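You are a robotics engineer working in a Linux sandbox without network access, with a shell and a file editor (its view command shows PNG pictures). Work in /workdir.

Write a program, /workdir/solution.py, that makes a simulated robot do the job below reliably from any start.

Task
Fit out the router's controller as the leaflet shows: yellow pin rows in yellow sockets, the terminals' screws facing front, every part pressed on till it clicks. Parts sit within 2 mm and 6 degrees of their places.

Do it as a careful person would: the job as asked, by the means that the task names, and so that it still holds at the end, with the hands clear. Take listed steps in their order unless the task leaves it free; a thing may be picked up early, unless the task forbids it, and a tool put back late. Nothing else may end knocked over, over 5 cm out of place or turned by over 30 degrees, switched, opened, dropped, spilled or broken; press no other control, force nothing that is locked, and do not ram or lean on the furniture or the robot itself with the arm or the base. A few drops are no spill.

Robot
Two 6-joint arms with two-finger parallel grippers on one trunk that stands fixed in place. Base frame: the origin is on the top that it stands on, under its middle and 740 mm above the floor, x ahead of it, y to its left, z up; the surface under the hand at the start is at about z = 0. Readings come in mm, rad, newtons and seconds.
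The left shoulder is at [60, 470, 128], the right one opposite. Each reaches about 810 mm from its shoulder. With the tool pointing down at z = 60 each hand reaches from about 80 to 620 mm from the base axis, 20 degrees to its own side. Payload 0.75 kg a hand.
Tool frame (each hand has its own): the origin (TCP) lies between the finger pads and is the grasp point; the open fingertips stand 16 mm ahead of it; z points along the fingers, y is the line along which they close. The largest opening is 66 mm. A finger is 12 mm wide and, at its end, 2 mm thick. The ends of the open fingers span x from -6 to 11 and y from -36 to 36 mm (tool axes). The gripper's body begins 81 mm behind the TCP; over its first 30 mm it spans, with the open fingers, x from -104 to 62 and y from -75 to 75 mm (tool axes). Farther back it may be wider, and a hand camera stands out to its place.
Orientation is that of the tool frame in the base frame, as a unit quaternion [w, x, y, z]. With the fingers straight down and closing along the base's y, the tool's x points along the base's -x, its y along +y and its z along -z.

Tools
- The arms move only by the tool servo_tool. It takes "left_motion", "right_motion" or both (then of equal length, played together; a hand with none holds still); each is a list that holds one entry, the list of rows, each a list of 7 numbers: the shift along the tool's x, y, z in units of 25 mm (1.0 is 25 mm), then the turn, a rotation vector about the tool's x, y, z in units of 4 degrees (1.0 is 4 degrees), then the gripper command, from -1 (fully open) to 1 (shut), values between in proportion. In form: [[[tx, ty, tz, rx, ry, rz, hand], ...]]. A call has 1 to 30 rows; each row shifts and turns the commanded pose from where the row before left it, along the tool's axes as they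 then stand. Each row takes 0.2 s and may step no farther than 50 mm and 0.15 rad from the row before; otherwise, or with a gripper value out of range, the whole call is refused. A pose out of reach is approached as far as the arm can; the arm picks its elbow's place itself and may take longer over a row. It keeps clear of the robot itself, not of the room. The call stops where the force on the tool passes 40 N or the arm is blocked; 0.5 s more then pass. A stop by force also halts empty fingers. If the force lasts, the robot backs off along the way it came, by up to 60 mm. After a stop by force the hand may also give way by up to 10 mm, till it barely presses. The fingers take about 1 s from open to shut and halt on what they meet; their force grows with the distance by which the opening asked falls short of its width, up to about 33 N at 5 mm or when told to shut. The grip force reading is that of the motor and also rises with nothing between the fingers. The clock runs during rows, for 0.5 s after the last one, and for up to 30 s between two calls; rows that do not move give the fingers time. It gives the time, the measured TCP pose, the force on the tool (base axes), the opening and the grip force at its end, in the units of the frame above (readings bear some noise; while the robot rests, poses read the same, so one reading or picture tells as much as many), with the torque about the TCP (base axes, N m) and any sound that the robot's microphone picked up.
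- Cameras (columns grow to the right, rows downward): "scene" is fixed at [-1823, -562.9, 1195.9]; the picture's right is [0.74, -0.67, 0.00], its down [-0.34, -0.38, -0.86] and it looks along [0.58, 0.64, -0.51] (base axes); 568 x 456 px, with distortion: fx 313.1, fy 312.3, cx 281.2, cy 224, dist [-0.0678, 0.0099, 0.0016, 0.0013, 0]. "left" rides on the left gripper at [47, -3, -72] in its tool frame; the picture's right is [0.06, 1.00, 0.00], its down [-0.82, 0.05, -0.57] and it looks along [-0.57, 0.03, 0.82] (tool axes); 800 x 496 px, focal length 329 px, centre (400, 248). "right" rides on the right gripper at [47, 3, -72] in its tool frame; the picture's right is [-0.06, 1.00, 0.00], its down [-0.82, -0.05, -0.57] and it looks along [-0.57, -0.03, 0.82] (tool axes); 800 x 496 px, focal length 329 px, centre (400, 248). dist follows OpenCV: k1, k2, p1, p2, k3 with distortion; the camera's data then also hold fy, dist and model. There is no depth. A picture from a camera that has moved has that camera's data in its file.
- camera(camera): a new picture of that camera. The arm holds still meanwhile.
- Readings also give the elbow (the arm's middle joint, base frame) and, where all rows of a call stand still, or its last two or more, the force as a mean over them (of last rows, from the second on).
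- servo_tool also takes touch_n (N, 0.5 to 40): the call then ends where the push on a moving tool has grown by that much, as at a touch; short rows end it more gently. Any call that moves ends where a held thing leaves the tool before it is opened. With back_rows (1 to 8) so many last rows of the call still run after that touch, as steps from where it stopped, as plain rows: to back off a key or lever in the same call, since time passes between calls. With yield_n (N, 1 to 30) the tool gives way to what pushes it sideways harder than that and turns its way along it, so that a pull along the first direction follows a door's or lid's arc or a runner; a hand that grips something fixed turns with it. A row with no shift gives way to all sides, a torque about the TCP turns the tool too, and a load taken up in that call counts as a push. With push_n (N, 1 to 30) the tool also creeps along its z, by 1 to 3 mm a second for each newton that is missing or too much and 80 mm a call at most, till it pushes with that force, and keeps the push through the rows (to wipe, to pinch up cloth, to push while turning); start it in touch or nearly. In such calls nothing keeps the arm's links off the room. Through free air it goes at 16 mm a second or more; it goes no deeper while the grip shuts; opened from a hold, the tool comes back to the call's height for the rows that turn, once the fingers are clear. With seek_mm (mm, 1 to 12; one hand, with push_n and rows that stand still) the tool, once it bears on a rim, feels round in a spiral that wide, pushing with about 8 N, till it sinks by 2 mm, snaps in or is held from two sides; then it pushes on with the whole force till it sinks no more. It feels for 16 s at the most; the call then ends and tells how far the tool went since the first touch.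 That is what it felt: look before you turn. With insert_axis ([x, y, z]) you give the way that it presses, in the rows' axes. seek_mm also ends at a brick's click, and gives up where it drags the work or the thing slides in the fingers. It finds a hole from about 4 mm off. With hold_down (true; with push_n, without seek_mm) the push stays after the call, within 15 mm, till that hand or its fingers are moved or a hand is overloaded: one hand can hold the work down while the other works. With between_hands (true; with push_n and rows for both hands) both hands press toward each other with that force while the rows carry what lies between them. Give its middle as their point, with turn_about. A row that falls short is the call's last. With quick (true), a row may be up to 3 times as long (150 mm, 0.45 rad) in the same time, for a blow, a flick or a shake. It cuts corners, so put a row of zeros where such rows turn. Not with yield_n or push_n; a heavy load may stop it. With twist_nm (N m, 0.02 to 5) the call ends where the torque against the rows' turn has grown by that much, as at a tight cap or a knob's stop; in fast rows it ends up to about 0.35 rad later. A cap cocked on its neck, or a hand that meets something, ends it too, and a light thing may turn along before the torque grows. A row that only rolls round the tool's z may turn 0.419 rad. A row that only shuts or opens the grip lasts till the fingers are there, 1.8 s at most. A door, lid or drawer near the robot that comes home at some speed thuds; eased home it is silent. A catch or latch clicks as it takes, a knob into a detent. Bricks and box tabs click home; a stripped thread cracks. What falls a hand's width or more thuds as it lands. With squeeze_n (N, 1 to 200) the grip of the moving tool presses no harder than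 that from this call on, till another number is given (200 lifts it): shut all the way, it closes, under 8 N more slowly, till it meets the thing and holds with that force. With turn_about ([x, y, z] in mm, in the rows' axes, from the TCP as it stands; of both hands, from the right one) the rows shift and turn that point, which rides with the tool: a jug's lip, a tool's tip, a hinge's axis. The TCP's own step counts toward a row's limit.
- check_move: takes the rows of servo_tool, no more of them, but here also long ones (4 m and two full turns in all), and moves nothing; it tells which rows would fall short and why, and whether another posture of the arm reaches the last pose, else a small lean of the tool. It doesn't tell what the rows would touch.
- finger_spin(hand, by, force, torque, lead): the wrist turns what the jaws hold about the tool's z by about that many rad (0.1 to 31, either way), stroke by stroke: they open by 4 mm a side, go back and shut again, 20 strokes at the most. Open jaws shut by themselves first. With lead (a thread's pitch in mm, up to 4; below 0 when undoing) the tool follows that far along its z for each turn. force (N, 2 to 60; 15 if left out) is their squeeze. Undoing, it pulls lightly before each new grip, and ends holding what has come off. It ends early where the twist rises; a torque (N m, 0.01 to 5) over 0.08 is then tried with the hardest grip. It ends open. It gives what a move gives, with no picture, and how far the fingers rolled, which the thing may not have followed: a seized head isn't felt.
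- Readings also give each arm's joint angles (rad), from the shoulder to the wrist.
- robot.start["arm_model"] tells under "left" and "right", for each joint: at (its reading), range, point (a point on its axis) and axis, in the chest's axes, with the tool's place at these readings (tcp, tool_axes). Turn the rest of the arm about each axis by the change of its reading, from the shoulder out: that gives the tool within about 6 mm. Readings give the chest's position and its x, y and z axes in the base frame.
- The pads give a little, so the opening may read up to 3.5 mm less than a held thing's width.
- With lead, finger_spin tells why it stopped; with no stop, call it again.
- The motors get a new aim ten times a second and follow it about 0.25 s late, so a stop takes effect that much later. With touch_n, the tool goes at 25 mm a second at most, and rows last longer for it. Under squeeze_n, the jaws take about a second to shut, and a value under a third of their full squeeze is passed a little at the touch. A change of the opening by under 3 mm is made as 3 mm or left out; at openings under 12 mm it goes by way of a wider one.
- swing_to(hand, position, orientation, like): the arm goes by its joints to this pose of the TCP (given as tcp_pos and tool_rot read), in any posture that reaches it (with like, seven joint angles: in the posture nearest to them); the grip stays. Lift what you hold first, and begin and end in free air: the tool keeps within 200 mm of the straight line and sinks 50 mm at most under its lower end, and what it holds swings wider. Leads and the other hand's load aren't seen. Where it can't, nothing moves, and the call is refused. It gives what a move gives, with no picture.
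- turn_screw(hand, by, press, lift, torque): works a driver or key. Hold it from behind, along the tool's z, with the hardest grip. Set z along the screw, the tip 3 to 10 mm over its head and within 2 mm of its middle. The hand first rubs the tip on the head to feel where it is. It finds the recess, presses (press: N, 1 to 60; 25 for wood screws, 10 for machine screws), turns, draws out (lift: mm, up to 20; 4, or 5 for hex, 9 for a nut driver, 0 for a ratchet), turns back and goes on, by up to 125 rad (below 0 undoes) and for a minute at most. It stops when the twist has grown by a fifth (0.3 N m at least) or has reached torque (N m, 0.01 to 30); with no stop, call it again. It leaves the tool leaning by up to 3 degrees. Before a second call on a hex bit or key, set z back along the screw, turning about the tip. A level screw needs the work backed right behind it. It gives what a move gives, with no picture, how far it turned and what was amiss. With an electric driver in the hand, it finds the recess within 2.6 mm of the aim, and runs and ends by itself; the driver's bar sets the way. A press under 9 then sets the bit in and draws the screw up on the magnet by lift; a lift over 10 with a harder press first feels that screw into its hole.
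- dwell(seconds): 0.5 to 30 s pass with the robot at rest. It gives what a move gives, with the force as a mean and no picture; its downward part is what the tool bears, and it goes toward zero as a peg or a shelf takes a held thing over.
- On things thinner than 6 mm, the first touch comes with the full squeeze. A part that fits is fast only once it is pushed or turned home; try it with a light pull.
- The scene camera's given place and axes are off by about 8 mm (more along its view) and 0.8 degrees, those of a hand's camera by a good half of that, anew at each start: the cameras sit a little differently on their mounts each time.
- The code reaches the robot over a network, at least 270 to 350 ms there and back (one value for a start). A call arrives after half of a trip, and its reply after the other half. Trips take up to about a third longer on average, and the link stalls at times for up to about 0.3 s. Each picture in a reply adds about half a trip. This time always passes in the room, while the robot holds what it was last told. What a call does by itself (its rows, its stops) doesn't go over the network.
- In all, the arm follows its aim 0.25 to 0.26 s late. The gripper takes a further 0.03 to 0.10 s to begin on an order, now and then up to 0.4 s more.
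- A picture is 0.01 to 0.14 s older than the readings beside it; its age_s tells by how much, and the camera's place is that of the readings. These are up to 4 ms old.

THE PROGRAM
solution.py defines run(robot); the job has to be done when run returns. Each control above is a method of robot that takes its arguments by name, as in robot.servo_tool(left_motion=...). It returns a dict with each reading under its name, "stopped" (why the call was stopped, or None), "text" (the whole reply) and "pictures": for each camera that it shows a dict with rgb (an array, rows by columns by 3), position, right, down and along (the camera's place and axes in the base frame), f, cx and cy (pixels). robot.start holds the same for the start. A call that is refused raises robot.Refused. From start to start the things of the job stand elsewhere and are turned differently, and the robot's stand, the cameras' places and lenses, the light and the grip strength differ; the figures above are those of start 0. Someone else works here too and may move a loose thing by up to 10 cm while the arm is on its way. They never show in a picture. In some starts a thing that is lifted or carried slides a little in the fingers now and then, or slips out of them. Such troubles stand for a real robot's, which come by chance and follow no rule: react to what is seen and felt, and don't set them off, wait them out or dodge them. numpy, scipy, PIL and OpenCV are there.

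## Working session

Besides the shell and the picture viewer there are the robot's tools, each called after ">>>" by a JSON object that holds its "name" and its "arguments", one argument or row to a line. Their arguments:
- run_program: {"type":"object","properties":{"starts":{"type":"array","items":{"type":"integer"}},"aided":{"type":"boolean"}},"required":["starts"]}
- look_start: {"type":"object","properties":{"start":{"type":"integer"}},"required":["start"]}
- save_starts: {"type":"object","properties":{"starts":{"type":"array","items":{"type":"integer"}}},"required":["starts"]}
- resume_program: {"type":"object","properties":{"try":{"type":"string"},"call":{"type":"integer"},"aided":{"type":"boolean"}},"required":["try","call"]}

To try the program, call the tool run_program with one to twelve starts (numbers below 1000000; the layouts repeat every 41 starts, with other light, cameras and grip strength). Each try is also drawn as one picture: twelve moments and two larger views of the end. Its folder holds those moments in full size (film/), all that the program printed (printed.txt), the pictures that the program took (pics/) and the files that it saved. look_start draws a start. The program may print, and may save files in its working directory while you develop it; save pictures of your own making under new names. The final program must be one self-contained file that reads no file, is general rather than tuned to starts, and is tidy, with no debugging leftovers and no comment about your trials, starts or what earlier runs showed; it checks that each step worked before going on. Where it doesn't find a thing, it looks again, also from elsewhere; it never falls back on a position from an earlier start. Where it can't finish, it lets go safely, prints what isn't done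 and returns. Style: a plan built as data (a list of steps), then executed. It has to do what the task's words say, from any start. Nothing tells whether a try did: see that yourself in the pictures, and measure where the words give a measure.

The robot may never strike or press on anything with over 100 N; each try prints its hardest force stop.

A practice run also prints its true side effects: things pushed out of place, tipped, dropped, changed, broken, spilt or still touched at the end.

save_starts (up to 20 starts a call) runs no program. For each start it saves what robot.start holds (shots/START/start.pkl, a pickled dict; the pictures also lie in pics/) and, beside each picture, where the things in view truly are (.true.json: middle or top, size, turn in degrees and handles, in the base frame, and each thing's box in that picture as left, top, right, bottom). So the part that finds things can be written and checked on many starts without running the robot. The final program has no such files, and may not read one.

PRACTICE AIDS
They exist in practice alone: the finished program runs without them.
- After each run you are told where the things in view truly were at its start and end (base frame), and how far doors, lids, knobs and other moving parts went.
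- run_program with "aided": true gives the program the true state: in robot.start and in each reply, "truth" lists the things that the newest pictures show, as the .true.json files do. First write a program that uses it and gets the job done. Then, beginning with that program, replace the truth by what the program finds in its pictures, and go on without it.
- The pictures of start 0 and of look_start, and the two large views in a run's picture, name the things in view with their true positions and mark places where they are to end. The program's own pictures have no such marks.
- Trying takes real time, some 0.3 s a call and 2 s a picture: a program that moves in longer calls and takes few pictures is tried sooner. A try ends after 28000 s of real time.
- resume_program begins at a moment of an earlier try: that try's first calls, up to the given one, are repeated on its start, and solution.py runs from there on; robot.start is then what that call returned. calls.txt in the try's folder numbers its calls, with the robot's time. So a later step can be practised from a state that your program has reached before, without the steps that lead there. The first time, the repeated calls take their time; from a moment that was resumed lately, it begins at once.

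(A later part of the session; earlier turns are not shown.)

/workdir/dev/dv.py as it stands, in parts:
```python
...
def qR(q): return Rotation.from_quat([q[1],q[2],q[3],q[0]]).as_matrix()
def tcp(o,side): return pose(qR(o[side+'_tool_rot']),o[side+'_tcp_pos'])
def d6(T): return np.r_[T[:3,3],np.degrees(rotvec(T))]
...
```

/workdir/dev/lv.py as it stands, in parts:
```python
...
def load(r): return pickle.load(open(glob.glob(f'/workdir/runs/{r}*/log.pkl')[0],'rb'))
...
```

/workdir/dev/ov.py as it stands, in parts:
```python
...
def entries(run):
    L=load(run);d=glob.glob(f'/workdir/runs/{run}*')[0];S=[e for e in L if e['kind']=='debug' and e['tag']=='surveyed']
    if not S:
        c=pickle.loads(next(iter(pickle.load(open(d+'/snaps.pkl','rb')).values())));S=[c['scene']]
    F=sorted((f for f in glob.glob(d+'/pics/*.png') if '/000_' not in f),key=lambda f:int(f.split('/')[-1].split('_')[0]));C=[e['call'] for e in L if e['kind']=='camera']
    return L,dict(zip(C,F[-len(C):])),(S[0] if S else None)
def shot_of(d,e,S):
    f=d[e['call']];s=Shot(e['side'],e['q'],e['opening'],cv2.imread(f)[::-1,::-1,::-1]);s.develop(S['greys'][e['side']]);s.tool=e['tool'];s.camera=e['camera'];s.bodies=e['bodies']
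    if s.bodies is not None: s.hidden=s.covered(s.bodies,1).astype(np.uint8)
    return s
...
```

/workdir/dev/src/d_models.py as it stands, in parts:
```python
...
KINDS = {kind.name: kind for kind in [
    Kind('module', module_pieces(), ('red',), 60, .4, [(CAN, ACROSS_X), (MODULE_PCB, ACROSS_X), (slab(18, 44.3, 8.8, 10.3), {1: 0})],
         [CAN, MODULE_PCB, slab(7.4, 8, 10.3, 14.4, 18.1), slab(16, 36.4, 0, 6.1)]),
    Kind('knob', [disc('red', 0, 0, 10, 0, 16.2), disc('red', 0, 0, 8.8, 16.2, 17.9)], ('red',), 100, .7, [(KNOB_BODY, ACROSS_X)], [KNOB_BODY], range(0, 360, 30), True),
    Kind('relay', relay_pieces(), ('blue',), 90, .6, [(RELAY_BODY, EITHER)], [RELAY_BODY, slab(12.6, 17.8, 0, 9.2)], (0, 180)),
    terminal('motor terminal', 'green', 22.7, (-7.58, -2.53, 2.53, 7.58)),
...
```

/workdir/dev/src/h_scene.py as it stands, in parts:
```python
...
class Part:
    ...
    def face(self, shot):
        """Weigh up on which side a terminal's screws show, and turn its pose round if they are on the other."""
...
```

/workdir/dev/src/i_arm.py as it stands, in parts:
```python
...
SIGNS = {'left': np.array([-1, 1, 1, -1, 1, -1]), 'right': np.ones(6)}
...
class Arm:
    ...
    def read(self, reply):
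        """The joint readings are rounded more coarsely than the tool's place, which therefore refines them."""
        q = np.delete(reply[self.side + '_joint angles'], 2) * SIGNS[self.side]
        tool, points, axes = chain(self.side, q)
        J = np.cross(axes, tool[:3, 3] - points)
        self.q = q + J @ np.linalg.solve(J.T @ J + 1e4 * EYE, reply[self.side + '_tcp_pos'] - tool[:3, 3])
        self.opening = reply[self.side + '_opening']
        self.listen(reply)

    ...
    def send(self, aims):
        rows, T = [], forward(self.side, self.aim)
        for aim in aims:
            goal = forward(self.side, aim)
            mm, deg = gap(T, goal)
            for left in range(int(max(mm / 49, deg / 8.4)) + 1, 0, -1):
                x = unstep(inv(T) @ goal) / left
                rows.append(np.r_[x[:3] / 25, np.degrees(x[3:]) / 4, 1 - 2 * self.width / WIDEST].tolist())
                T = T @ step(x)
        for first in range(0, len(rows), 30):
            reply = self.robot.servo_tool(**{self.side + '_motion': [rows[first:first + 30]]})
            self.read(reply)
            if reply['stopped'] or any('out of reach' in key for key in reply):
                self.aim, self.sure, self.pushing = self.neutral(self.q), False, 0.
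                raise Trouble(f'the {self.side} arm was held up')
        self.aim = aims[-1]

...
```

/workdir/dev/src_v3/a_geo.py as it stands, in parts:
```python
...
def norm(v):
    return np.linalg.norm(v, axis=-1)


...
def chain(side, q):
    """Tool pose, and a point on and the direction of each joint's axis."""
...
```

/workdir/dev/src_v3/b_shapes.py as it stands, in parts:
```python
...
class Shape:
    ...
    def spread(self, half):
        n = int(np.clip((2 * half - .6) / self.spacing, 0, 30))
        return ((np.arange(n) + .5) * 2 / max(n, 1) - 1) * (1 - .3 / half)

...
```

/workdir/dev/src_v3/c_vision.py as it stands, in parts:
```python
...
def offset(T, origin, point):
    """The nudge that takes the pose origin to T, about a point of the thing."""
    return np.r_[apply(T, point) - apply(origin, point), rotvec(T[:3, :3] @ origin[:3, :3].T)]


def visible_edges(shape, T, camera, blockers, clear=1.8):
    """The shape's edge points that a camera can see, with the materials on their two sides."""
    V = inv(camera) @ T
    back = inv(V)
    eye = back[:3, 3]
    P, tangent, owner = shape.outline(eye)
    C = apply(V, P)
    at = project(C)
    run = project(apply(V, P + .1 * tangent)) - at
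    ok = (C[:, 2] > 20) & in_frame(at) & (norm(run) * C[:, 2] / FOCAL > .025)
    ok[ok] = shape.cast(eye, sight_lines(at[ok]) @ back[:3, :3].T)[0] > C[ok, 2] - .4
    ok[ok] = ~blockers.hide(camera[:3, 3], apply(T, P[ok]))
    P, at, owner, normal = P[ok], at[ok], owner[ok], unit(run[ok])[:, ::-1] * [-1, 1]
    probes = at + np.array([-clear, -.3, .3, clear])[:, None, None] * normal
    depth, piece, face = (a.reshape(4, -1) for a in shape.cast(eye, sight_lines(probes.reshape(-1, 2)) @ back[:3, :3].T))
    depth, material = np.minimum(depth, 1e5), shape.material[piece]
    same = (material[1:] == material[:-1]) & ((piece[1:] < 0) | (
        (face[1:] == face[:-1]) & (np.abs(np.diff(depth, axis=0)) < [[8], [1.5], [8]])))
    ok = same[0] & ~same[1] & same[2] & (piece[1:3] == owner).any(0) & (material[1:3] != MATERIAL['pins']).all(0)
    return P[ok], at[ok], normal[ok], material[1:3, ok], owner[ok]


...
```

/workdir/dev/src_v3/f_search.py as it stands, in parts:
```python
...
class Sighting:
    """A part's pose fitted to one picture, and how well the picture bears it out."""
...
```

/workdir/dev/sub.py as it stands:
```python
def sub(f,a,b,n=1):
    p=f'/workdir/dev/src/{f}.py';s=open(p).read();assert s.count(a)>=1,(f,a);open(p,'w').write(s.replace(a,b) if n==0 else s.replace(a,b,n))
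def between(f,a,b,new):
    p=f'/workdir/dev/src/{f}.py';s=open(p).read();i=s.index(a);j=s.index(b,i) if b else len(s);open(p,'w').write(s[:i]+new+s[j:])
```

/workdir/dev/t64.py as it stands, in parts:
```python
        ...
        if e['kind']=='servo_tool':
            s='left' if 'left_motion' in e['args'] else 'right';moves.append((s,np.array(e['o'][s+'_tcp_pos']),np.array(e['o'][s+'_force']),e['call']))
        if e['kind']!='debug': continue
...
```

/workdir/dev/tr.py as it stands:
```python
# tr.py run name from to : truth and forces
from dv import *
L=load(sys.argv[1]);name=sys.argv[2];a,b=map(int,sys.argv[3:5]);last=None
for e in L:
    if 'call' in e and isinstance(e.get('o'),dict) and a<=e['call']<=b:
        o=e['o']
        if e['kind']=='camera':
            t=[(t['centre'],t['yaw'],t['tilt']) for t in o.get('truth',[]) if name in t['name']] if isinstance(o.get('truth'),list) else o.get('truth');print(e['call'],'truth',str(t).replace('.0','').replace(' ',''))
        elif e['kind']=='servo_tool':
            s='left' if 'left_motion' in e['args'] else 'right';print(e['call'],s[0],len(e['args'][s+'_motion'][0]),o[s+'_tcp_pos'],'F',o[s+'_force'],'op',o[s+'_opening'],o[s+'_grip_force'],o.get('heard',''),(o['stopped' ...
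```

View /tmp/v/o1.png

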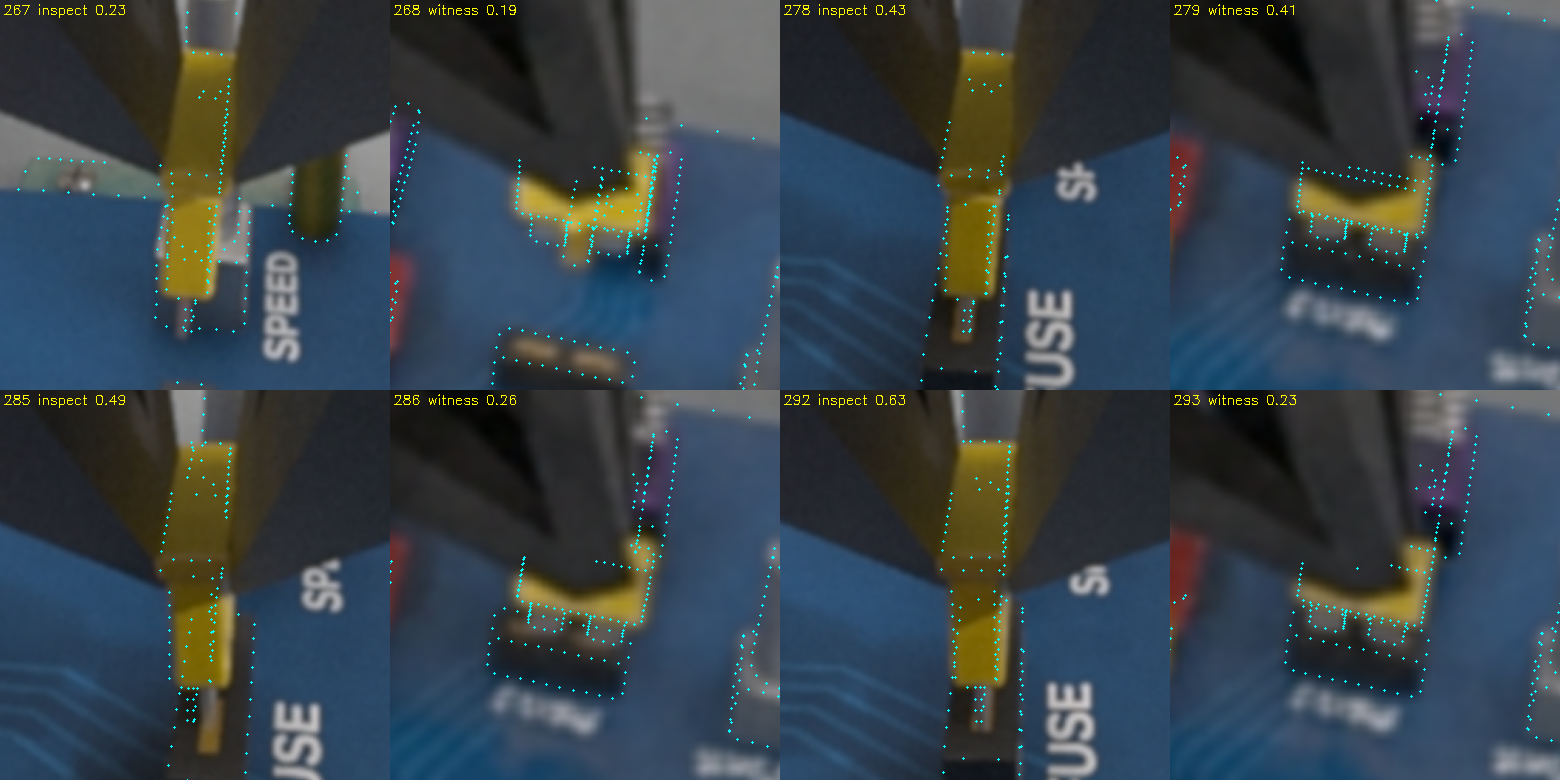

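View /tmp/v/o.png

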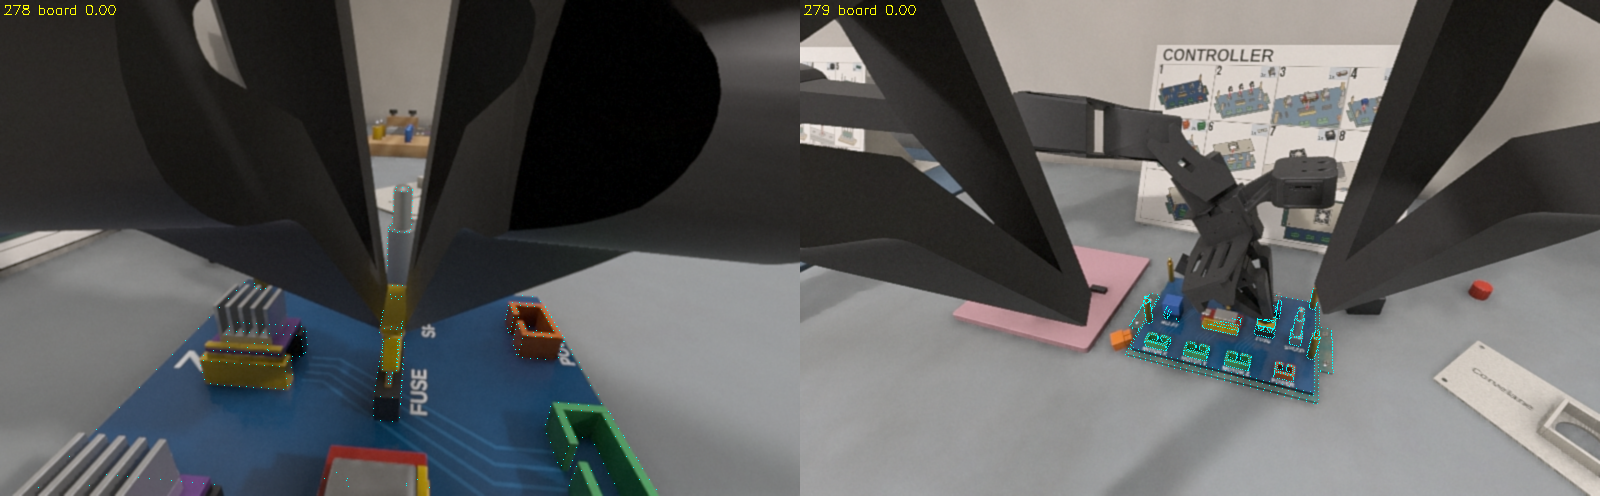

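```bash
cd /workdir/dev; export OMP_NUM_THREADS=1 OPENBLAS_NUM_THREADS=1; cat > tr2.py <<'E'
# tr2.py run name from to : readings, joints and truth at every call
from dv import *
L=load(sys.argv[1]);name=sys.argv[2];a,b=map(int,sys.argv[3:5]);q0=None
for e in L:
    if 'call' in e and isinstance(e.get('o'),dict) and a<=e['call']<=b and e['kind']=='servo_tool':
        o=e['o'];s='left' if 'left_motion' in e['args'] else 'right';p=np.array(o[s+'_tcp_pos']);t=[(t['centre'],t['yaw'],t['tilt']) for t in o.get('truth',[]) if name in t['name'] and norm(t['centre']-p)<50]
        q=np.delete(o[s+'_joint angles'],2)*SIGNS[s];q0=q if q0 is None else q0
        print(e['call'],s[0],o[s+'_tcp_pos'],'F',o[s+'_force'],'dq',((q-q0)*1000).round().astype(int),str(t).replace('.0','').replace(' ',''),o.get('heard',''),(o['stopped'] or '')[:20])
E
python3 tr2.py 019_start5 fuse 276 299; python3 tr2.py 018_start5 fuse 269 276; python3 tr2.py 018_start5 fuse 340 348;  python3 tr2.py 018_start0 fuse 296 313; python3 tr2.py 018_start3 fuse 288 297; sed -n '/^def weight_torques/,/def joints/p' src/g_calibration.py
```

```text
276 l [313.6, -136.9, 50.5] F [-0.5, 0.3, -0.5] dq [0 0 0 0 0 0] [([312,-142,31],-89,2)]  
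277 l [313.6, -136.6, 48.3] F [0.1, -0.5, 5.4] dq [ 1  0  7 -1 -7  8] [([312,-141,28],-89,2)]  
280 l [313.2, -135.3, 46.8] F [-0.2, -3.8, 6.2] dq [ 0  0  9  4 -2  8] [([311,-140,27],-89,3)]  
281 l [312.7, -135.1, 46.8] F [-0.7, -1.6, 11.7] dq [0 0 7 7 1 5] [([311,-140,27],-89,5)]  
282 l [312.5, -133.9, 46.7] F [-1.9, 0.6, 20.8] dq [ 0  1  4  9 12  7] [([311,-139,27],-89,7)]  
283 l [312.6, -132.0, 46.0] F [-4.4, 6.9, 26.5] dq [ 0  3  0 18 24  3] [([311,-138,27],-90,11)]  
284 l [316.3, -138.5, 45.1] F [4.8, -3.9, 4.2] dq [  3  10  -1  -7 -18   0] [([313,-143,27],-89,6)]  
287 l [315.1, -135.1, 54.6] F [1.1, -1.8, -0.3] dq [  7 -39  72 -29 -65  63] [([312,-140,37],-90,3)]  
290 l [313.6, -135.6, 48.4] F [-2.0, 3.4, 0.5] dq [ -6 -28  65  14 -67  45] [([311,-140,31],-91,2)]  
291 l [314.0, -135.9, 45.9] F [-1.9, 6.2, 2.5] dq [ -6 -28  75  11 -81  50] [([312,-140,28],-91,1)]  
294 l [312.7, -134.9, 44.8] F [0.0, -3.5, 6.1] dq [ -6 -28  75  14 -72  47] [([311,-139,27],-91,4)]  
295 l [312.0, -134.2, 44.7] F [-1.2, -2.4, 11.6] dq [ -6 -25  68  14 -61  52] [([311,-139,27],-91,6)]  
296 l [311.3, -134.1, 44.8] F [-1.1, -1.7, 18.9] dq [ -7 -23  65  16 -54  54] [([310,-139,27],-92,7)]  
297 l [311.0, -133.8, 44.6] F [2.0, -5.7, 28.6] dq [ -7 -23  63  18 -51  54] [([310,-139,27],-91,8)]  
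298 l [315.4, -143.9, 48.2] F [0.6, 0.9, -0.2] dq [  -7  -18   60    0 -112   47] [([313,-148,31],-90,7)]  
269 l [314.2, -134.5, 51.3] F [-2.5, 5.6, 0.6] dq [0 0 0 0 0 0] [([312,-139,31],-89,4)]  
270 l [313.5, -135.4, 46.6] F [-2.6, 4.5, 2.5] dq [  0   4  13  -9 -17  12] [([312,-140,27],-89,2)]  
272 l [312.6, -130.3, 46.5] F [4.8, -10.8, 11.5] dq [ 1 -1 16  3  9 12] [([311,-138,28],-90,16)]  
273 l [312.2, -125.2, 44.4] F [-2.3, 4.1, 17.3] dq [ 3 -3 20 14 30 12] [([311,-135,29],-90,32)]  
274 l [313.6, -117.5, 30.9] F [11.4, -23.0, 19.1] dq [ 7  9 28 26 47 14] [([312,-128,26],-82,86)]  
275 l [313.2, -117.2, 29.9] F [9.6, -25.9, 24.9] dq [ 7 11 28 31 47 17] [([311,-127,26],-66,89)]  
276 l [313.3, -117.6, 29.9] F [6.3, -13.4, 4.0] dq [ 5 11 28 31 44 17] [([311,-127,26],-29,90)]  stopped in row 4 (le
340 r [316.1, -156.9, 43.8] F [0.0, 0.3, -0.7] dq [0 0 0 0 0 0] [([312,-141,24],90,5)]  
341 r [316.1, -157.0, 41.3] F [-0.5, 0.6, 12.7] dq [  0   4   6   0  -7 -11] [([312,-142,22],91,5)] snap 
343 r [316.1, -156.9, 41.2] F [1.3, 1.0, 0.2] dq [  0   4   4   0  -7 -12] [([312,-142,22],91,5)]  
344 r [316.0, -156.9, 41.2] F [1.3, 1.1, -0.4] dq [  0   4   4   0  -7 -14] [([312,-141,22],91,2)]  
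345 r [315.8, -158.8, 78.9] F [-0.4, -0.6, -0.5] dq [  0 -55 -45  -5 105  -9] []  
347 r [229.8, -218.9, 270.5] F [0.6, 2.0, 2.1] dq [   74  -485  -171    40   651 -1058] []  
348 r [273.8, -399.2, 269.6] F [-1.9, 0.0, -1.1] dq [ -539  -708    35    -9   716 -2105] []  
296 l [204.7, -102.1, 43.1] F [-0.6, 1.4, -0.3] dq [0 0 0 0 0 0] [([211,-90,30],-89,6)]  
297 l [205.6, -102.4, 40.0] F [0.2, -3.7, 4.5] dq [  0   0  13   0 -19   2] [([211,-90,27],-89,5)]  
299 l [205.5, -102.4, 39.8] F [5.6, -22.5, 13.3] dq [  3   0  14 -12 -21   0] [([211,-90,27],-89,5)]  
300 l [205.2, -101.9, 39.9] F [0.3, -3.1, 16.7] dq [  5  -5  25 -16 -30  -3] [([211,-90,27],-89,4)]  
301 l [205.1, -101.5, 40.1] F [2.1, -7.7, 23.3] dq [  7  -8  32 -21 -35  -7] [([211,-90,27],-88,4)]  
302 l [205.5, -100.7, 37.9] F [4.8, -10.7, 29.2] dq [ 10  -8  39 -30 -40  -8] [([211,-90,27],-88,3)]  
303 l [206.8, -99.1, 35.7] F [2.2, -8.3, 1.6] dq [ 14 -10  47 -37 -49 -14] [([212,-89,27],-87,2)]  stopped in row 5 (le
305 l [206.7, -100.2, 41.6] F [-2.2, 10.1, -0.4] dq [  7  11 -15 -16  24  19] [([212,-90,33],-90,1)]  
307 l [206.5, -100.5, 37.3] F [-0.1, 0.9, -0.2] dq [  7  14  -7 -16   9  18] [([212,-90,29],-89,1)]  
308 l [206.2, -101.2, 34.7] F [-2.9, 13.8, 2.1] dq [  5  16   0 -12  -5  16] [([212,-91,27],-90,1)]  
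310 l [206.3, -100.7, 33.1] F [3.0, -11.1, 6.6] dq [  7  16   6 -18  -9  18] [([212,-91,25],-89,1)]  
311 l [206.4, -100.5, 32.8] F [5.0, -15.1, 21.0] dq [ 10  14  11 -24 -14  19] [([212,-90,25],-89,1)]  
312 l [206.6, -100.4, 32.9] F [2.7, -11.2, 5.8] dq [ 12  11  16 -33 -21  19] [([212,-90,25],-89,1)]  stopped in row 6 (le
289 r [266.1, -43.8, 52.1] F [-2.4, -3.6, 0.6] dq [0 0 0 0 0 0] [([262,-41,32],90,2)]  
290 r [266.5, -42.3, 47.3] F [-2.0, -4.9, 5.0] dq [  0   9   0   2 -12   0] [([262,-40,27],90,2)]  
292 r [266.4, -42.3, 47.0] F [1.9, 3.9, 14.2] dq [  2   9   4   0 -16   0] [([262,-40,27],90,2)]  
293 r [265.9, -44.9, 44.1] F [1.9, 4.1, 17.7] dq [  0   9  14  -3 -19   1] [([262,-42,25],90,10)]  
294 r [266.1, -45.3, 40.4] F [5.4, 10.9, 26.9] dq [  0  13  21  -1 -30   0] [([262,-42,23],90,8)]  
295 r [265.8, -45.5, 38.4] F [-0.4, 0.4, 27.3] dq [ -2  13  28   0 -40  -4] [([262,-42,22],90,7)] snap 
296 r [265.9, -45.4, 38.3] F [0.1, 0.5, 4.4] dq [ -2  13  28   0 -40  -6] [([262,-42,22],90,6)]  
297 r [266.3, -44.7, 38.3] F [0.4, 2.2, 0.7] dq [ -2  13  28   0 -46  -6] [([262,-42,22],90,2)]  
def weight_torques(side, q):
    """What the arm's own weight loads each joint with (N m)."""
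    tool, points, axes = chain(side, q)
    s, e, w = points[[0, 2, 3]]
    masses = np.array([.8, .8, .67])[:, None]
    centres = np.array([s + .68 * (e - s), e + .58 * (w - e), w + 70 * tool[:3, 2] - 15 * tool[:3, 0]])
    beyond = np.arange(6)[:, None] <= [1, 3, 5]
    moments = np.cross(centres - points[:, None], -9.81e-3 * masses * UP)
    return np.einsum('jmk,jk,jm->j', moments, axes, beyond)


class Calibration:
    """Where the hands truly are for given readings, fitted to all sightings of things that lie still on the table.

    Each arm has six joint offsets, six joint sags and a small shift and turn of the hand on the wrist.
    """
    USUAL = np.r_[np.zeros(9), .025, .025, np.zeros(7)]
    SPREAD = np.r_[[.035] * 6, 1e-4, .004, .004, .015, .015, .015, [.6] * 3, [.004] * 3]

    def __init__(self):
        self.terms = {side: self.USUAL.copy() for side in SHOULDER}
        self.marks, self.sightings = {}, []

    def true_joints(self, side, q):
        return q + self.terms[side][:6] + self.terms[side][6:12] * weight_torques(side, q)

    def tool(self, side, q):
        return forward(side, self.true_joints(side, q)) @ step(self.terms[side][12:])

    def joints(self, side, T):
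```

```bash
cd /workdir/dev; export OMP_NUM_THREADS=1 OPENBLAS_NUM_THREADS=1; cat > t67.py <<'E'
# latched let-ups: change of motor torque and of readings
from dv import *
X=[];Y=[]
for d in sorted(glob.glob('/workdir/runs/01[3-9]*')):
    try: L=pickle.load(open(d+'/log.pkl','rb'))
    except Exception: continue
    M=[e for e in L if e['kind']=='servo_tool']
    for a,b in zip(M,M[1:]):
        s='left' if 'left_motion' in a['args'] else 'right'
        if a['o'].get('heard') and s+'_motion' in b['args'] and len(b['args'][s+'_motion'][0])==7 and not a['o']['stopped']:
            def st(e):
                o=e['o'];q=np.delete(o[s+'_joint angles'],2)*SIGNS[s];T,p,ax=chain(s,q)
                return q,np.cross(ax,T[:3,3]-p)@np.array(o[s+'_force'])/1000+ax@np.array(o[s+'_moment']),T
            (qa,ta,T),(qb,tb,_)=st(a),st(b);X.append(ta-tb);Y.append(qa-qb)
            if T[2,2]>-.99: print(d[-10:],a['call'],f'lean {np.degrees(np.arccos(-T[2,2])):.0f} dtau',(ta-tb).round(1),'dq',((qa-qb)*1000).round())
X=np.array(X);Y=np.array(Y);print(len(X),'slope mrad/Nm',(X*Y).sum(0)/(X*X).sum(0)*1000,'rms tau',np.sqrt((X**2).mean(0)))
L=load('018_start5');print([e for e in L if e['kind']=='debug' and e['tag']=='surveyed'][0]['terms']['left'][6:12]*1000)
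E
python3 t67.py
```

```text
018_start0 187 lean 16 dtau [-1.5 -8.7 -2.1 -1.6  2.7 -0.1] dq [-4. -2.  2. 10. -2.  1.]
018_start3 154 lean 15 dtau [ -0.8 -11.4  -9.6  -2.   -3.5  -0. ] dq [-5. -1. -2. 15.  4.  0.]
018_start3 251 lean 11 dtau [  1.  -10.4 -11.    0.8  -5.5   0. ] dq [ 2.  0.  0. -5.  0.  1.]
018_start5 413 lean 13 dtau [ -0.8 -16.  -16.7  -0.9  -8.    0.1] dq [ 0.  0. -1.  2.  5.  3.]
39 slope mrad/Nm [ 1.93  0.05 -0.05 -4.73 -0.02  2.69] rms tau [ 0.58 11.02  9.48  0.66  2.67  0.06]
[ 0.    0.06  0.07 19.01 24.91 -0.01]
```

```bash
cd /workdir/dev; export OMP_NUM_THREADS=1 OPENBLAS_NUM_THREADS=1; python3 ov.py 018_start5 c312 288 290 292 299 301 306 308 312 317 319; python3 tr.py 018_start5 fuse 284 312 | grep truth | tr '\n' ' '
```

```text
288 truth [([161,4,10],-28,90)] 290 truth [([161,4,10],-28,90)] 292 truth [([161,4,10],-28,90)] 295 truth [([161,4,10],-28,90)] 297 truth [([161,4,10],-28,90)] 299 truth [([161,4,10],-28,90)] 301 truth [([161,4,10],-28,90)] 304 truth [([161,4,10],-28,90)] 306 truth [([161,4,10],-28,90)] 308 truth [([161,4,10],-28,90)] 312 truth [([162,5,49],-25,89)] 
```

View /tmp/v/o.png

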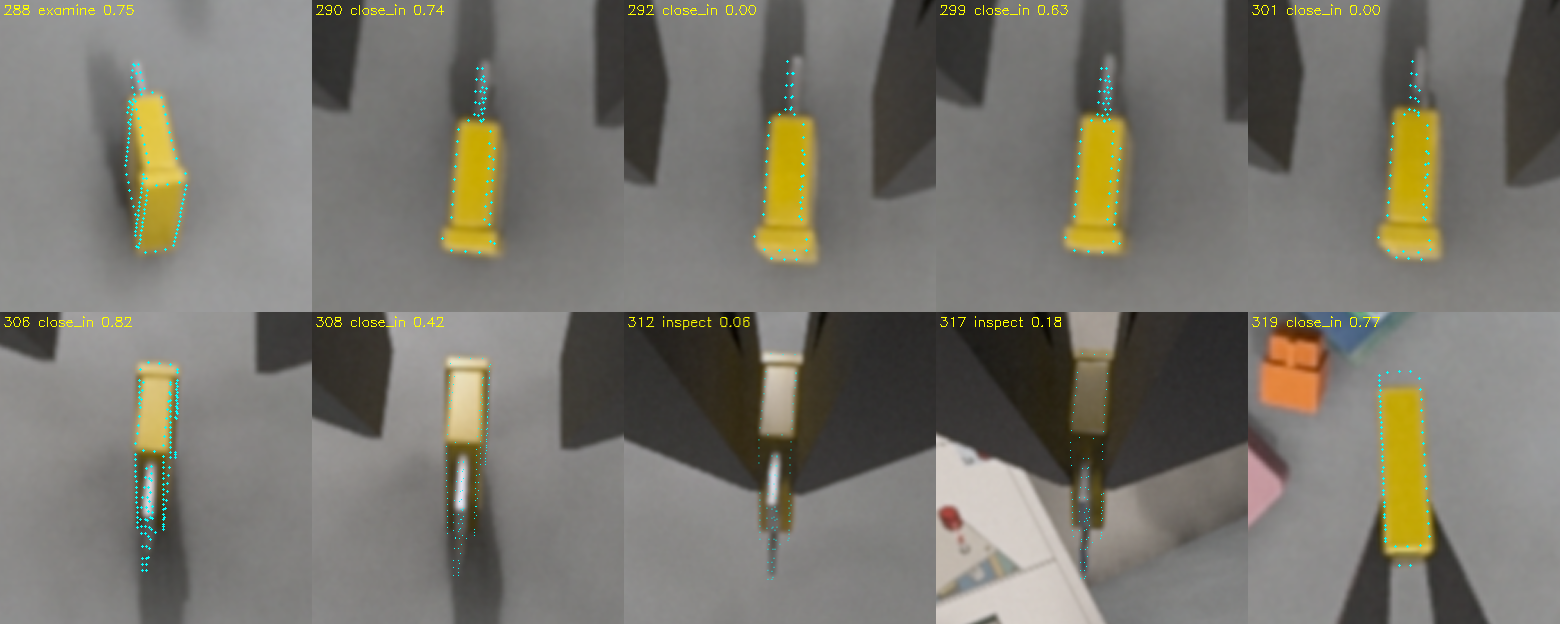

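```bash
cd /workdir/dev; export OMP_NUM_THREADS=1 OPENBLAS_NUM_THREADS=1; cat > t68.py <<'E'
# refit logged sightings: trust and movement by kind and tag -> pickle
from ov import *
R=[]
for dd in sorted(glob.glob('/workdir/runs/018*')):
    run=dd.split('/')[-1];L,d,S=entries(run)
    for e in [e for e in L if e['kind']=='debug' and e['tag'] in('close_in','examine')]+[e for e in L if e['kind']=='debug' and e['tag']=='inspect'][::3]:
        s=shot_of(d,e,S);k=KINDS[e['name']];x=Sighting(k,s,e['T'],spread(1,2));o=offset(x.T,e['T'],k.shape.middle);R.append((e['name'],e['tag'],x.trust,norm(o[:3]),np.degrees(norm(o[3:]))))
for n in KINDS:
    row=n[:6]
    for t in('examine','close_in','inspect'):
        v=np.array([r[2:] for r in R if r[:2]==(n,t)]);row+=f' | {t[:3]} min {v[:,0].min():.2f} mean {v[:,0].mean():.2f} mv {v[:,1].mean():.2f} {v[:,2].mean():.1f}'
    print(row)
E
python3 t68.py; python3 - <<'E'
from sub import *
sub('c_vision',"""    same = (material[1:] == material[:-1]) & ((piece[1:] < 0) | (
        (face[1:] == face[:-1]) & (np.abs(np.diff(depth, axis=0)) < [[8], [1.5], [8]])))
""","""    same = (material[1:] == material[:-1]) & ((piece[1:3] < 0).any(0) | (
        (face[1:] == face[:-1]) & (np.abs(np.diff(depth, axis=0)) < [[8], [1.5], [8]])))
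""")
E
echo; python3 t68.py
```

```text
module | exa min 0.70 mean 0.79 mv 0.08 0.1 | clo min 0.74 mean 0.81 mv 0.07 0.1 | ins min 0.63 mean 0.71 mv 0.31 1.0
knob | exa min 0.58 mean 0.71 mv 1.63 1.4 | clo min 0.52 mean 0.62 mv 1.56 1.0 | ins min 0.42 mean 0.53 mv 1.61 1.1
relay | exa min 0.53 mean 0.80 mv 0.07 0.1 | clo min 0.44 mean 0.73 mv 0.10 0.2 | ins min 0.19 mean 0.44 mv 0.58 1.5
motor  | exa min 0.78 mean 0.89 mv 0.06 0.1 | clo min 0.62 mean 0.82 mv 0.18 0.5 | ins min 0.59 mean 0.79 mv 0.72 1.5
power  | exa min 0.75 mean 0.86 mv 0.34 0.9 | clo min 0.51 mean 0.74 mv 0.12 0.3 | ins min 0.55 mean 0.74 mv 0.69 1.0
fuse | exa min 0.62 mean 0.79 mv 0.20 0.3 | clo min 0.00 mean 0.64 mv 0.13 0.5 | ins min 0.20 mean 0.57 mv 0.26 1.3
driver | exa min 0.68 mean 0.80 mv 0.16 0.4 | clo min 0.16 mean 0.74 mv 0.13 0.5 | ins min 0.21 mean 0.73 mv 0.41 0.5
fan | exa min 0.00 mean 0.66 mv 0.05 0.1 | clo min 0.81 mean 0.87 mv 0.01 0.0 | ins min 0.73 mean 0.80 mv 0.23 0.3
cover | exa min 0.94 mean 0.96 mv 0.01 0.0 | clo min 0.52 mean 0.65 mv 0.00 0.0 | ins min 0.44 mean 0.49 mv 0.05 0.0

module | exa min 0.69 mean 0.76 mv 0.21 0.1 | clo min 0.71 mean 0.81 mv 0.13 0.2 | ins min 0.66 mean 0.71 mv 0.40 1.1
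knob | exa min 0.56 mean 0.70 mv 1.77 1.4 | clo min 0.52 mean 0.63 mv 1.75 1.2 | ins min 0.43 mean 0.55 mv 1.70 0.9
relay | exa min 0.55 mean 0.78 mv 0.10 0.3 | clo min 0.44 mean 0.75 mv 0.10 0.4 | ins min 0.19 mean 0.44 mv 0.56 1.6
motor  | exa min 0.78 mean 0.89 mv 0.05 0.1 | clo min 0.62 mean 0.83 mv 0.18 0.6 | ins min 0.59 mean 0.79 mv 0.74 1.5
power  | exa min 0.71 mean 0.86 mv 0.29 0.8 | clo min 0.52 mean 0.73 mv 0.16 0.4 | ins min 0.55 mean 0.74 mv 0.69 1.0
fuse | exa min 0.63 mean 0.79 mv 0.30 0.4 | clo min 0.36 mean 0.70 mv 0.26 1.1 | ins min 0.25 mean 0.56 mv 0.29 1.2
driver | exa min 0.67 mean 0.79 mv 0.17 0.6 | clo min 0.14 mean 0.73 mv 0.17 0.6 | ins min 0.21 mean 0.74 mv 0.40 0.5
fan | exa min 0.00 mean 0.67 mv 0.08 0.1 | clo min 0.80 mean 0.86 mv 0.01 0.0 | ins min 0.73 mean 0.80 mv 0.23 0.3
cover | exa min 0.91 mean 0.94 mv 0.16 0.1 | clo min 0.52 mean 0.65 mv 0.00 0.0 | ins min 0.44 mean 0.49 mv 0.05 0.0
```

```bash
cd /workdir/dev; wc -l src/*.py; cat mk.sh; cat res.sh; cat e9.py; cat src/i_arm.py
```

```text
   131 src/a_geo.py
   225 src/b_shapes.py
   163 src/c_vision.py
   138 src/d_models.py
    69 src/e_find.py
    92 src/f_search.py
    77 src/g_calibration.py
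   213 src/h_scene.py
   158 src/i_arm.py
   362 src/j_planner.py
   233 src/k_cell.py
   286 src/l_job.py
    16 src/m_plan.py
    16 src/x_run.py
  2179 total
#!/bin/bash
# mk.sh experiment.py : sources + recorder + experiment
cd /workdir/dev; cat src/[a-w]_*.py rec.py "$@" > ../solution.py; python3 -m py_compile ../solution.py && wc -l ../solution.py; rm -rf ../__pycache__
#!/bin/bash
# res.sh RUN call firststep laststep [recover]
cd /workdir/dev; echo "RESUME=('$1',$2,$3,$4);RECOVER=${5:-0}" > /tmp/resume.py; ./mk.sh /tmp/resume.py e9.py
import os,sys,traceback
def run(robot):
    robot=Rec(robot)
    if 'RESUME' in globals():
        COUNTER[0]=RESUME[1];fitter=restore(robot,pickle.load(open(f'/workdir/runs/{RESUME[0]}/snaps.pkl','rb'))[RESUME[1]])
    else: fitter=Fitter(robot)
    CELL.append(fitter);steps=list(PLAN);t0=time.time();bad=''
    try:
        try:
            if 'RESUME' in globals():
                if RECOVER: fitter.recover()
                steps=steps[RESUME[2]:RESUME[3]]
            else: fitter.survey()
            while steps:
                name,action,arguments=steps[0];action(fitter,*arguments);print(f'Done: {name}.');steps.pop(0)
        except Trouble as trouble:
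            print(f'Giving up: {trouble}.')
        fitter.withdraw()
        if steps: bad='Not done: ' + ', '.join(name for name, _, _ in steps) + '.';print(bad)
    except BaseException: bad='CRASH';print('CRASH',traceback.format_exc())
    finally: save();print('calls',COUNTER[0],'real',round(time.time()-t0),'cpu',round(time.process_time()));print('#'*1500+bad[:60])


# ---------------------------------------------------------------- the arms

SAG = np.array([0, 3.3, 2.2, 0, 0, 0]) * 1e-3
STIFFNESS = np.array([145., 225., 280., 53., 70., 36.])
BAND, BAND_PER_LOAD = np.array([1.4, 7.5, 4.5, .9, 1.5, 0]) * 1e-3, np.array([0, 1.4, 0, 0, 0, 0]) * 1e-3
WIGGLE = np.outer([-1, 1, -1, 1, 0], np.radians([0, 0, 0, 0, 0, 1.4]))
SIGNS = {'left': np.array([-1, 1, 1, -1, 1, -1]), 'right': np.ones(6)}
WIDEST = 66.


class Trouble(Exception):
    """A step did not work out."""


def eased(rows):
    """Shares of a way that takes so many rows at full speed, starting and ending gently."""
    count = int(np.ceil(rows)) + 2
    speed = np.minimum(np.minimum(np.arange(1, count + 1) / 2, np.arange(count, 0, -1) ** 1.5 / 6), 1)
    return np.cumsum(speed) / speed.sum()


class Arm:
    """One arm: its joint readings q, the aim that its motors were given, and the part that it holds.

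    Friction keeps a joint still while its aim is within a band, so moves lead by that much and then let up.
    Very small steps are not passed on to the motors, so the last rows of a move also wiggle the wrist a little.
    """

    def __init__(self, robot, side, calibration):
        self.robot, self.side, self.calibration = robot, side, calibration
        self.q = self.opening = self.part = self.hold = None
        self.bias, self.band, self.clicks, self.pushing = np.zeros(6), BAND.copy(), 0, 0.
        self.read(robot.start)
        self.aim, self.sure, self.width = self.q, False, WIDEST
        self.mount = inv(forward(side, self.q)) @ camera_pose(robot.start['pictures'][side])

    @property
    def tool(self):
        return self.calibration.tool(self.side, self.q)

    @property
    def grasp(self):
        return Grasp(inv(self.hold), self.opening + 1)

    def bodies(self, q, opening=None):
        """Forearm, hand and load at these readings."""
        _, points, _ = chain(self.side, self.calibration.true_joints(self.side, q))
        hand = [hand_corners(round(opening or max(self.width, self.opening)))]
        if self.part:
            hand.append(apply(self.hold, self.part.kind.hull))
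        return np.concatenate([beam(points[2], points[3], 42)[None], apply(self.calibration.tool(self.side, q), np.concatenate(hand))])

    def neutral(self, q):
        """The aim at which the motors just bear the arm's weight at these readings."""
        return q - SAG * weight_torques(self.side, q) + self.bias

    def friction(self, loads):
        return self.band + BAND_PER_LOAD * np.abs(loads)

    def read(self, reply):
        """The joint readings are rounded more coarsely than the tool's place, which therefore refines them."""
        q = np.delete(reply[self.side + '_joint angles'], 2) * SIGNS[self.side]
        tool, points, axes = chain(self.side, q)
        J = np.cross(axes, tool[:3, 3] - points)
        self.q = q + J @ np.linalg.solve(J.T @ J + 1e4 * EYE, reply[self.side + '_tcp_pos'] - tool[:3, 3])
        self.opening = reply[self.side + '_opening']
        self.listen(reply)

    def listen(self, reply):
        self.clicks += any(word in str(reply.get('heard')) for word in ('snap', 'click'))

    def shoot(self):
        reply = self.robot.camera(camera=self.side)
        picture = reply['pictures'][self.side]
        self.listen(reply)
        self.q = inverse(self.side, camera_pose(picture) @ inv(self.mount))
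        return Shot(self.side, self.q, self.opening, picture['rgb'][::-1, ::-1])

    def settle(self):
        """In free air, make the motors' aim known again."""
        self.bias = np.zeros(6)
        aim = self.neutral(self.q)
        T = forward(self.side, aim)
        try:
            self.read(self.robot.swing_to(hand=self.side, position=T[:3, 3].tolist(),
                                          orientation=np.roll(Rotation.from_matrix(T[:3, :3]).as_quat(), 1).tolist(),
                                          like=np.insert(aim * SIGNS[self.side], 2, 0).tolist()))
        except self.robot.Refused:
            return
        self.aim, self.sure = aim, True

    def send(self, aims):
        rows, T = [], forward(self.side, self.aim)
        for aim in aims:
            goal = forward(self.side, aim)
            mm, deg = gap(T, goal)
            for left in range(int(max(mm / 49, deg / 8.4)) + 1, 0, -1):
                x = unstep(inv(T) @ goal) / left
                rows.append(np.r_[x[:3] / 25, np.degrees(x[3:]) / 4, 1 - 2 * self.width / WIDEST].tolist())
                T = T @ step(x)
        for first in range(0, len(rows), 30):
            reply = self.robot.servo_tool(**{self.side + '_motion': [rows[first:first + 30]]})
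            self.read(reply)
            if reply['stopped'] or any('out of reach' in key for key in reply):
                self.aim, self.sure, self.pushing = self.neutral(self.q), False, 0.
                raise Trouble(f'the {self.side} arm was held up')
        self.aim = aims[-1]

    def follow(self, way, free=True):
        """Go through joint readings, one for each row; in free air, learn from where the joints come to rest."""
        aims, before, sense = [], self.q, np.zeros(6)
        for q in way:
            moved = np.abs(q - before) > 5e-4
            sense, before = np.where(moved, np.sign(q - before), sense), np.where(moved, q, before)
            aims.append(self.neutral(q) + sense * self.friction(weight_torques(self.side, q)))
        aims = np.array(aims + aims[-1:] * 2 + [self.neutral(way[-1]) if free else aims[-1]] * 2)
        if free or not self.part or self.part.kind.shape.radius < 30:
            aims[-len(WIGGLE):] += WIGGLE
        self.pushing = 0.
        self.send(aims)
        DEBUG('follow', None, miss=way[-1] - self.q, sense=sense, free=free, bias=self.bias.copy(), band=self.band.copy(), arm=self.side, q=self.q)
        if free:
            miss = np.clip(way[-1] - self.q, -6e-3, 6e-3)
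            self.bias += .35 * miss
            self.band[1:3] = np.clip(self.band + .15 * miss * sense, 0, 2 * BAND)[1:3]

    def sweep(self, goal):
        """Go to these readings with all joints turning evenly."""
        poses = [forward(self.side, q) for q in np.linspace(self.q, goal, 9)]
        mm, deg = 8 * np.max([gap(a, b) for a, b in zip(poses, poses[1:])], 0)
        self.follow([self.q + t * (goal - self.q) for t in eased(max(mm / 44, deg / 7.8))])

    def slide(self, T, free=True):
        """Bring the tool to a pose in a straight line; slowly if it is to touch something."""
        here = self.tool
        mm, deg = gap(here, T)
        way = [self.calibration.joints(self.side, blend(here, T, t)) for t in eased(max(mm / (12 if free else 3), deg / 6))]
        if any(q is None for q in way):
            raise Trouble(f'the {self.side} arm does not reach')
        self.follow(way, free)

    def press(self, force, point, way=(0, 0, 0)):
        """Push straight down on a point with about this force (N), the hand going a little way meanwhile."""
        _, points, axes = chain(self.side, self.q)
        torques = np.cross(axes, point - points) @ -UP / 1000
        flex = (force - self.pushing) * self.calibration.terms[self.side][6:12]
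        q = self.calibration.joints(self.side, shift(*way) @ self.tool)
        if q is None:
            raise Trouble(f'the {self.side} arm does not reach')
        goal, self.pushing = self.neutral(q) + torques * (force / STIFFNESS + flex), force
        goal[1] += np.sign(force) * self.friction(weight_torques(self.side, q) - force * torques)[1]
        self.send([self.aim + t * (goal - self.aim) for t in (.3, .6, .85, 1, 1, 1, 1)])

    def grip(self, width):
        self.width = float(np.clip(width, 0, WIDEST))
        self.send([self.aim])
```

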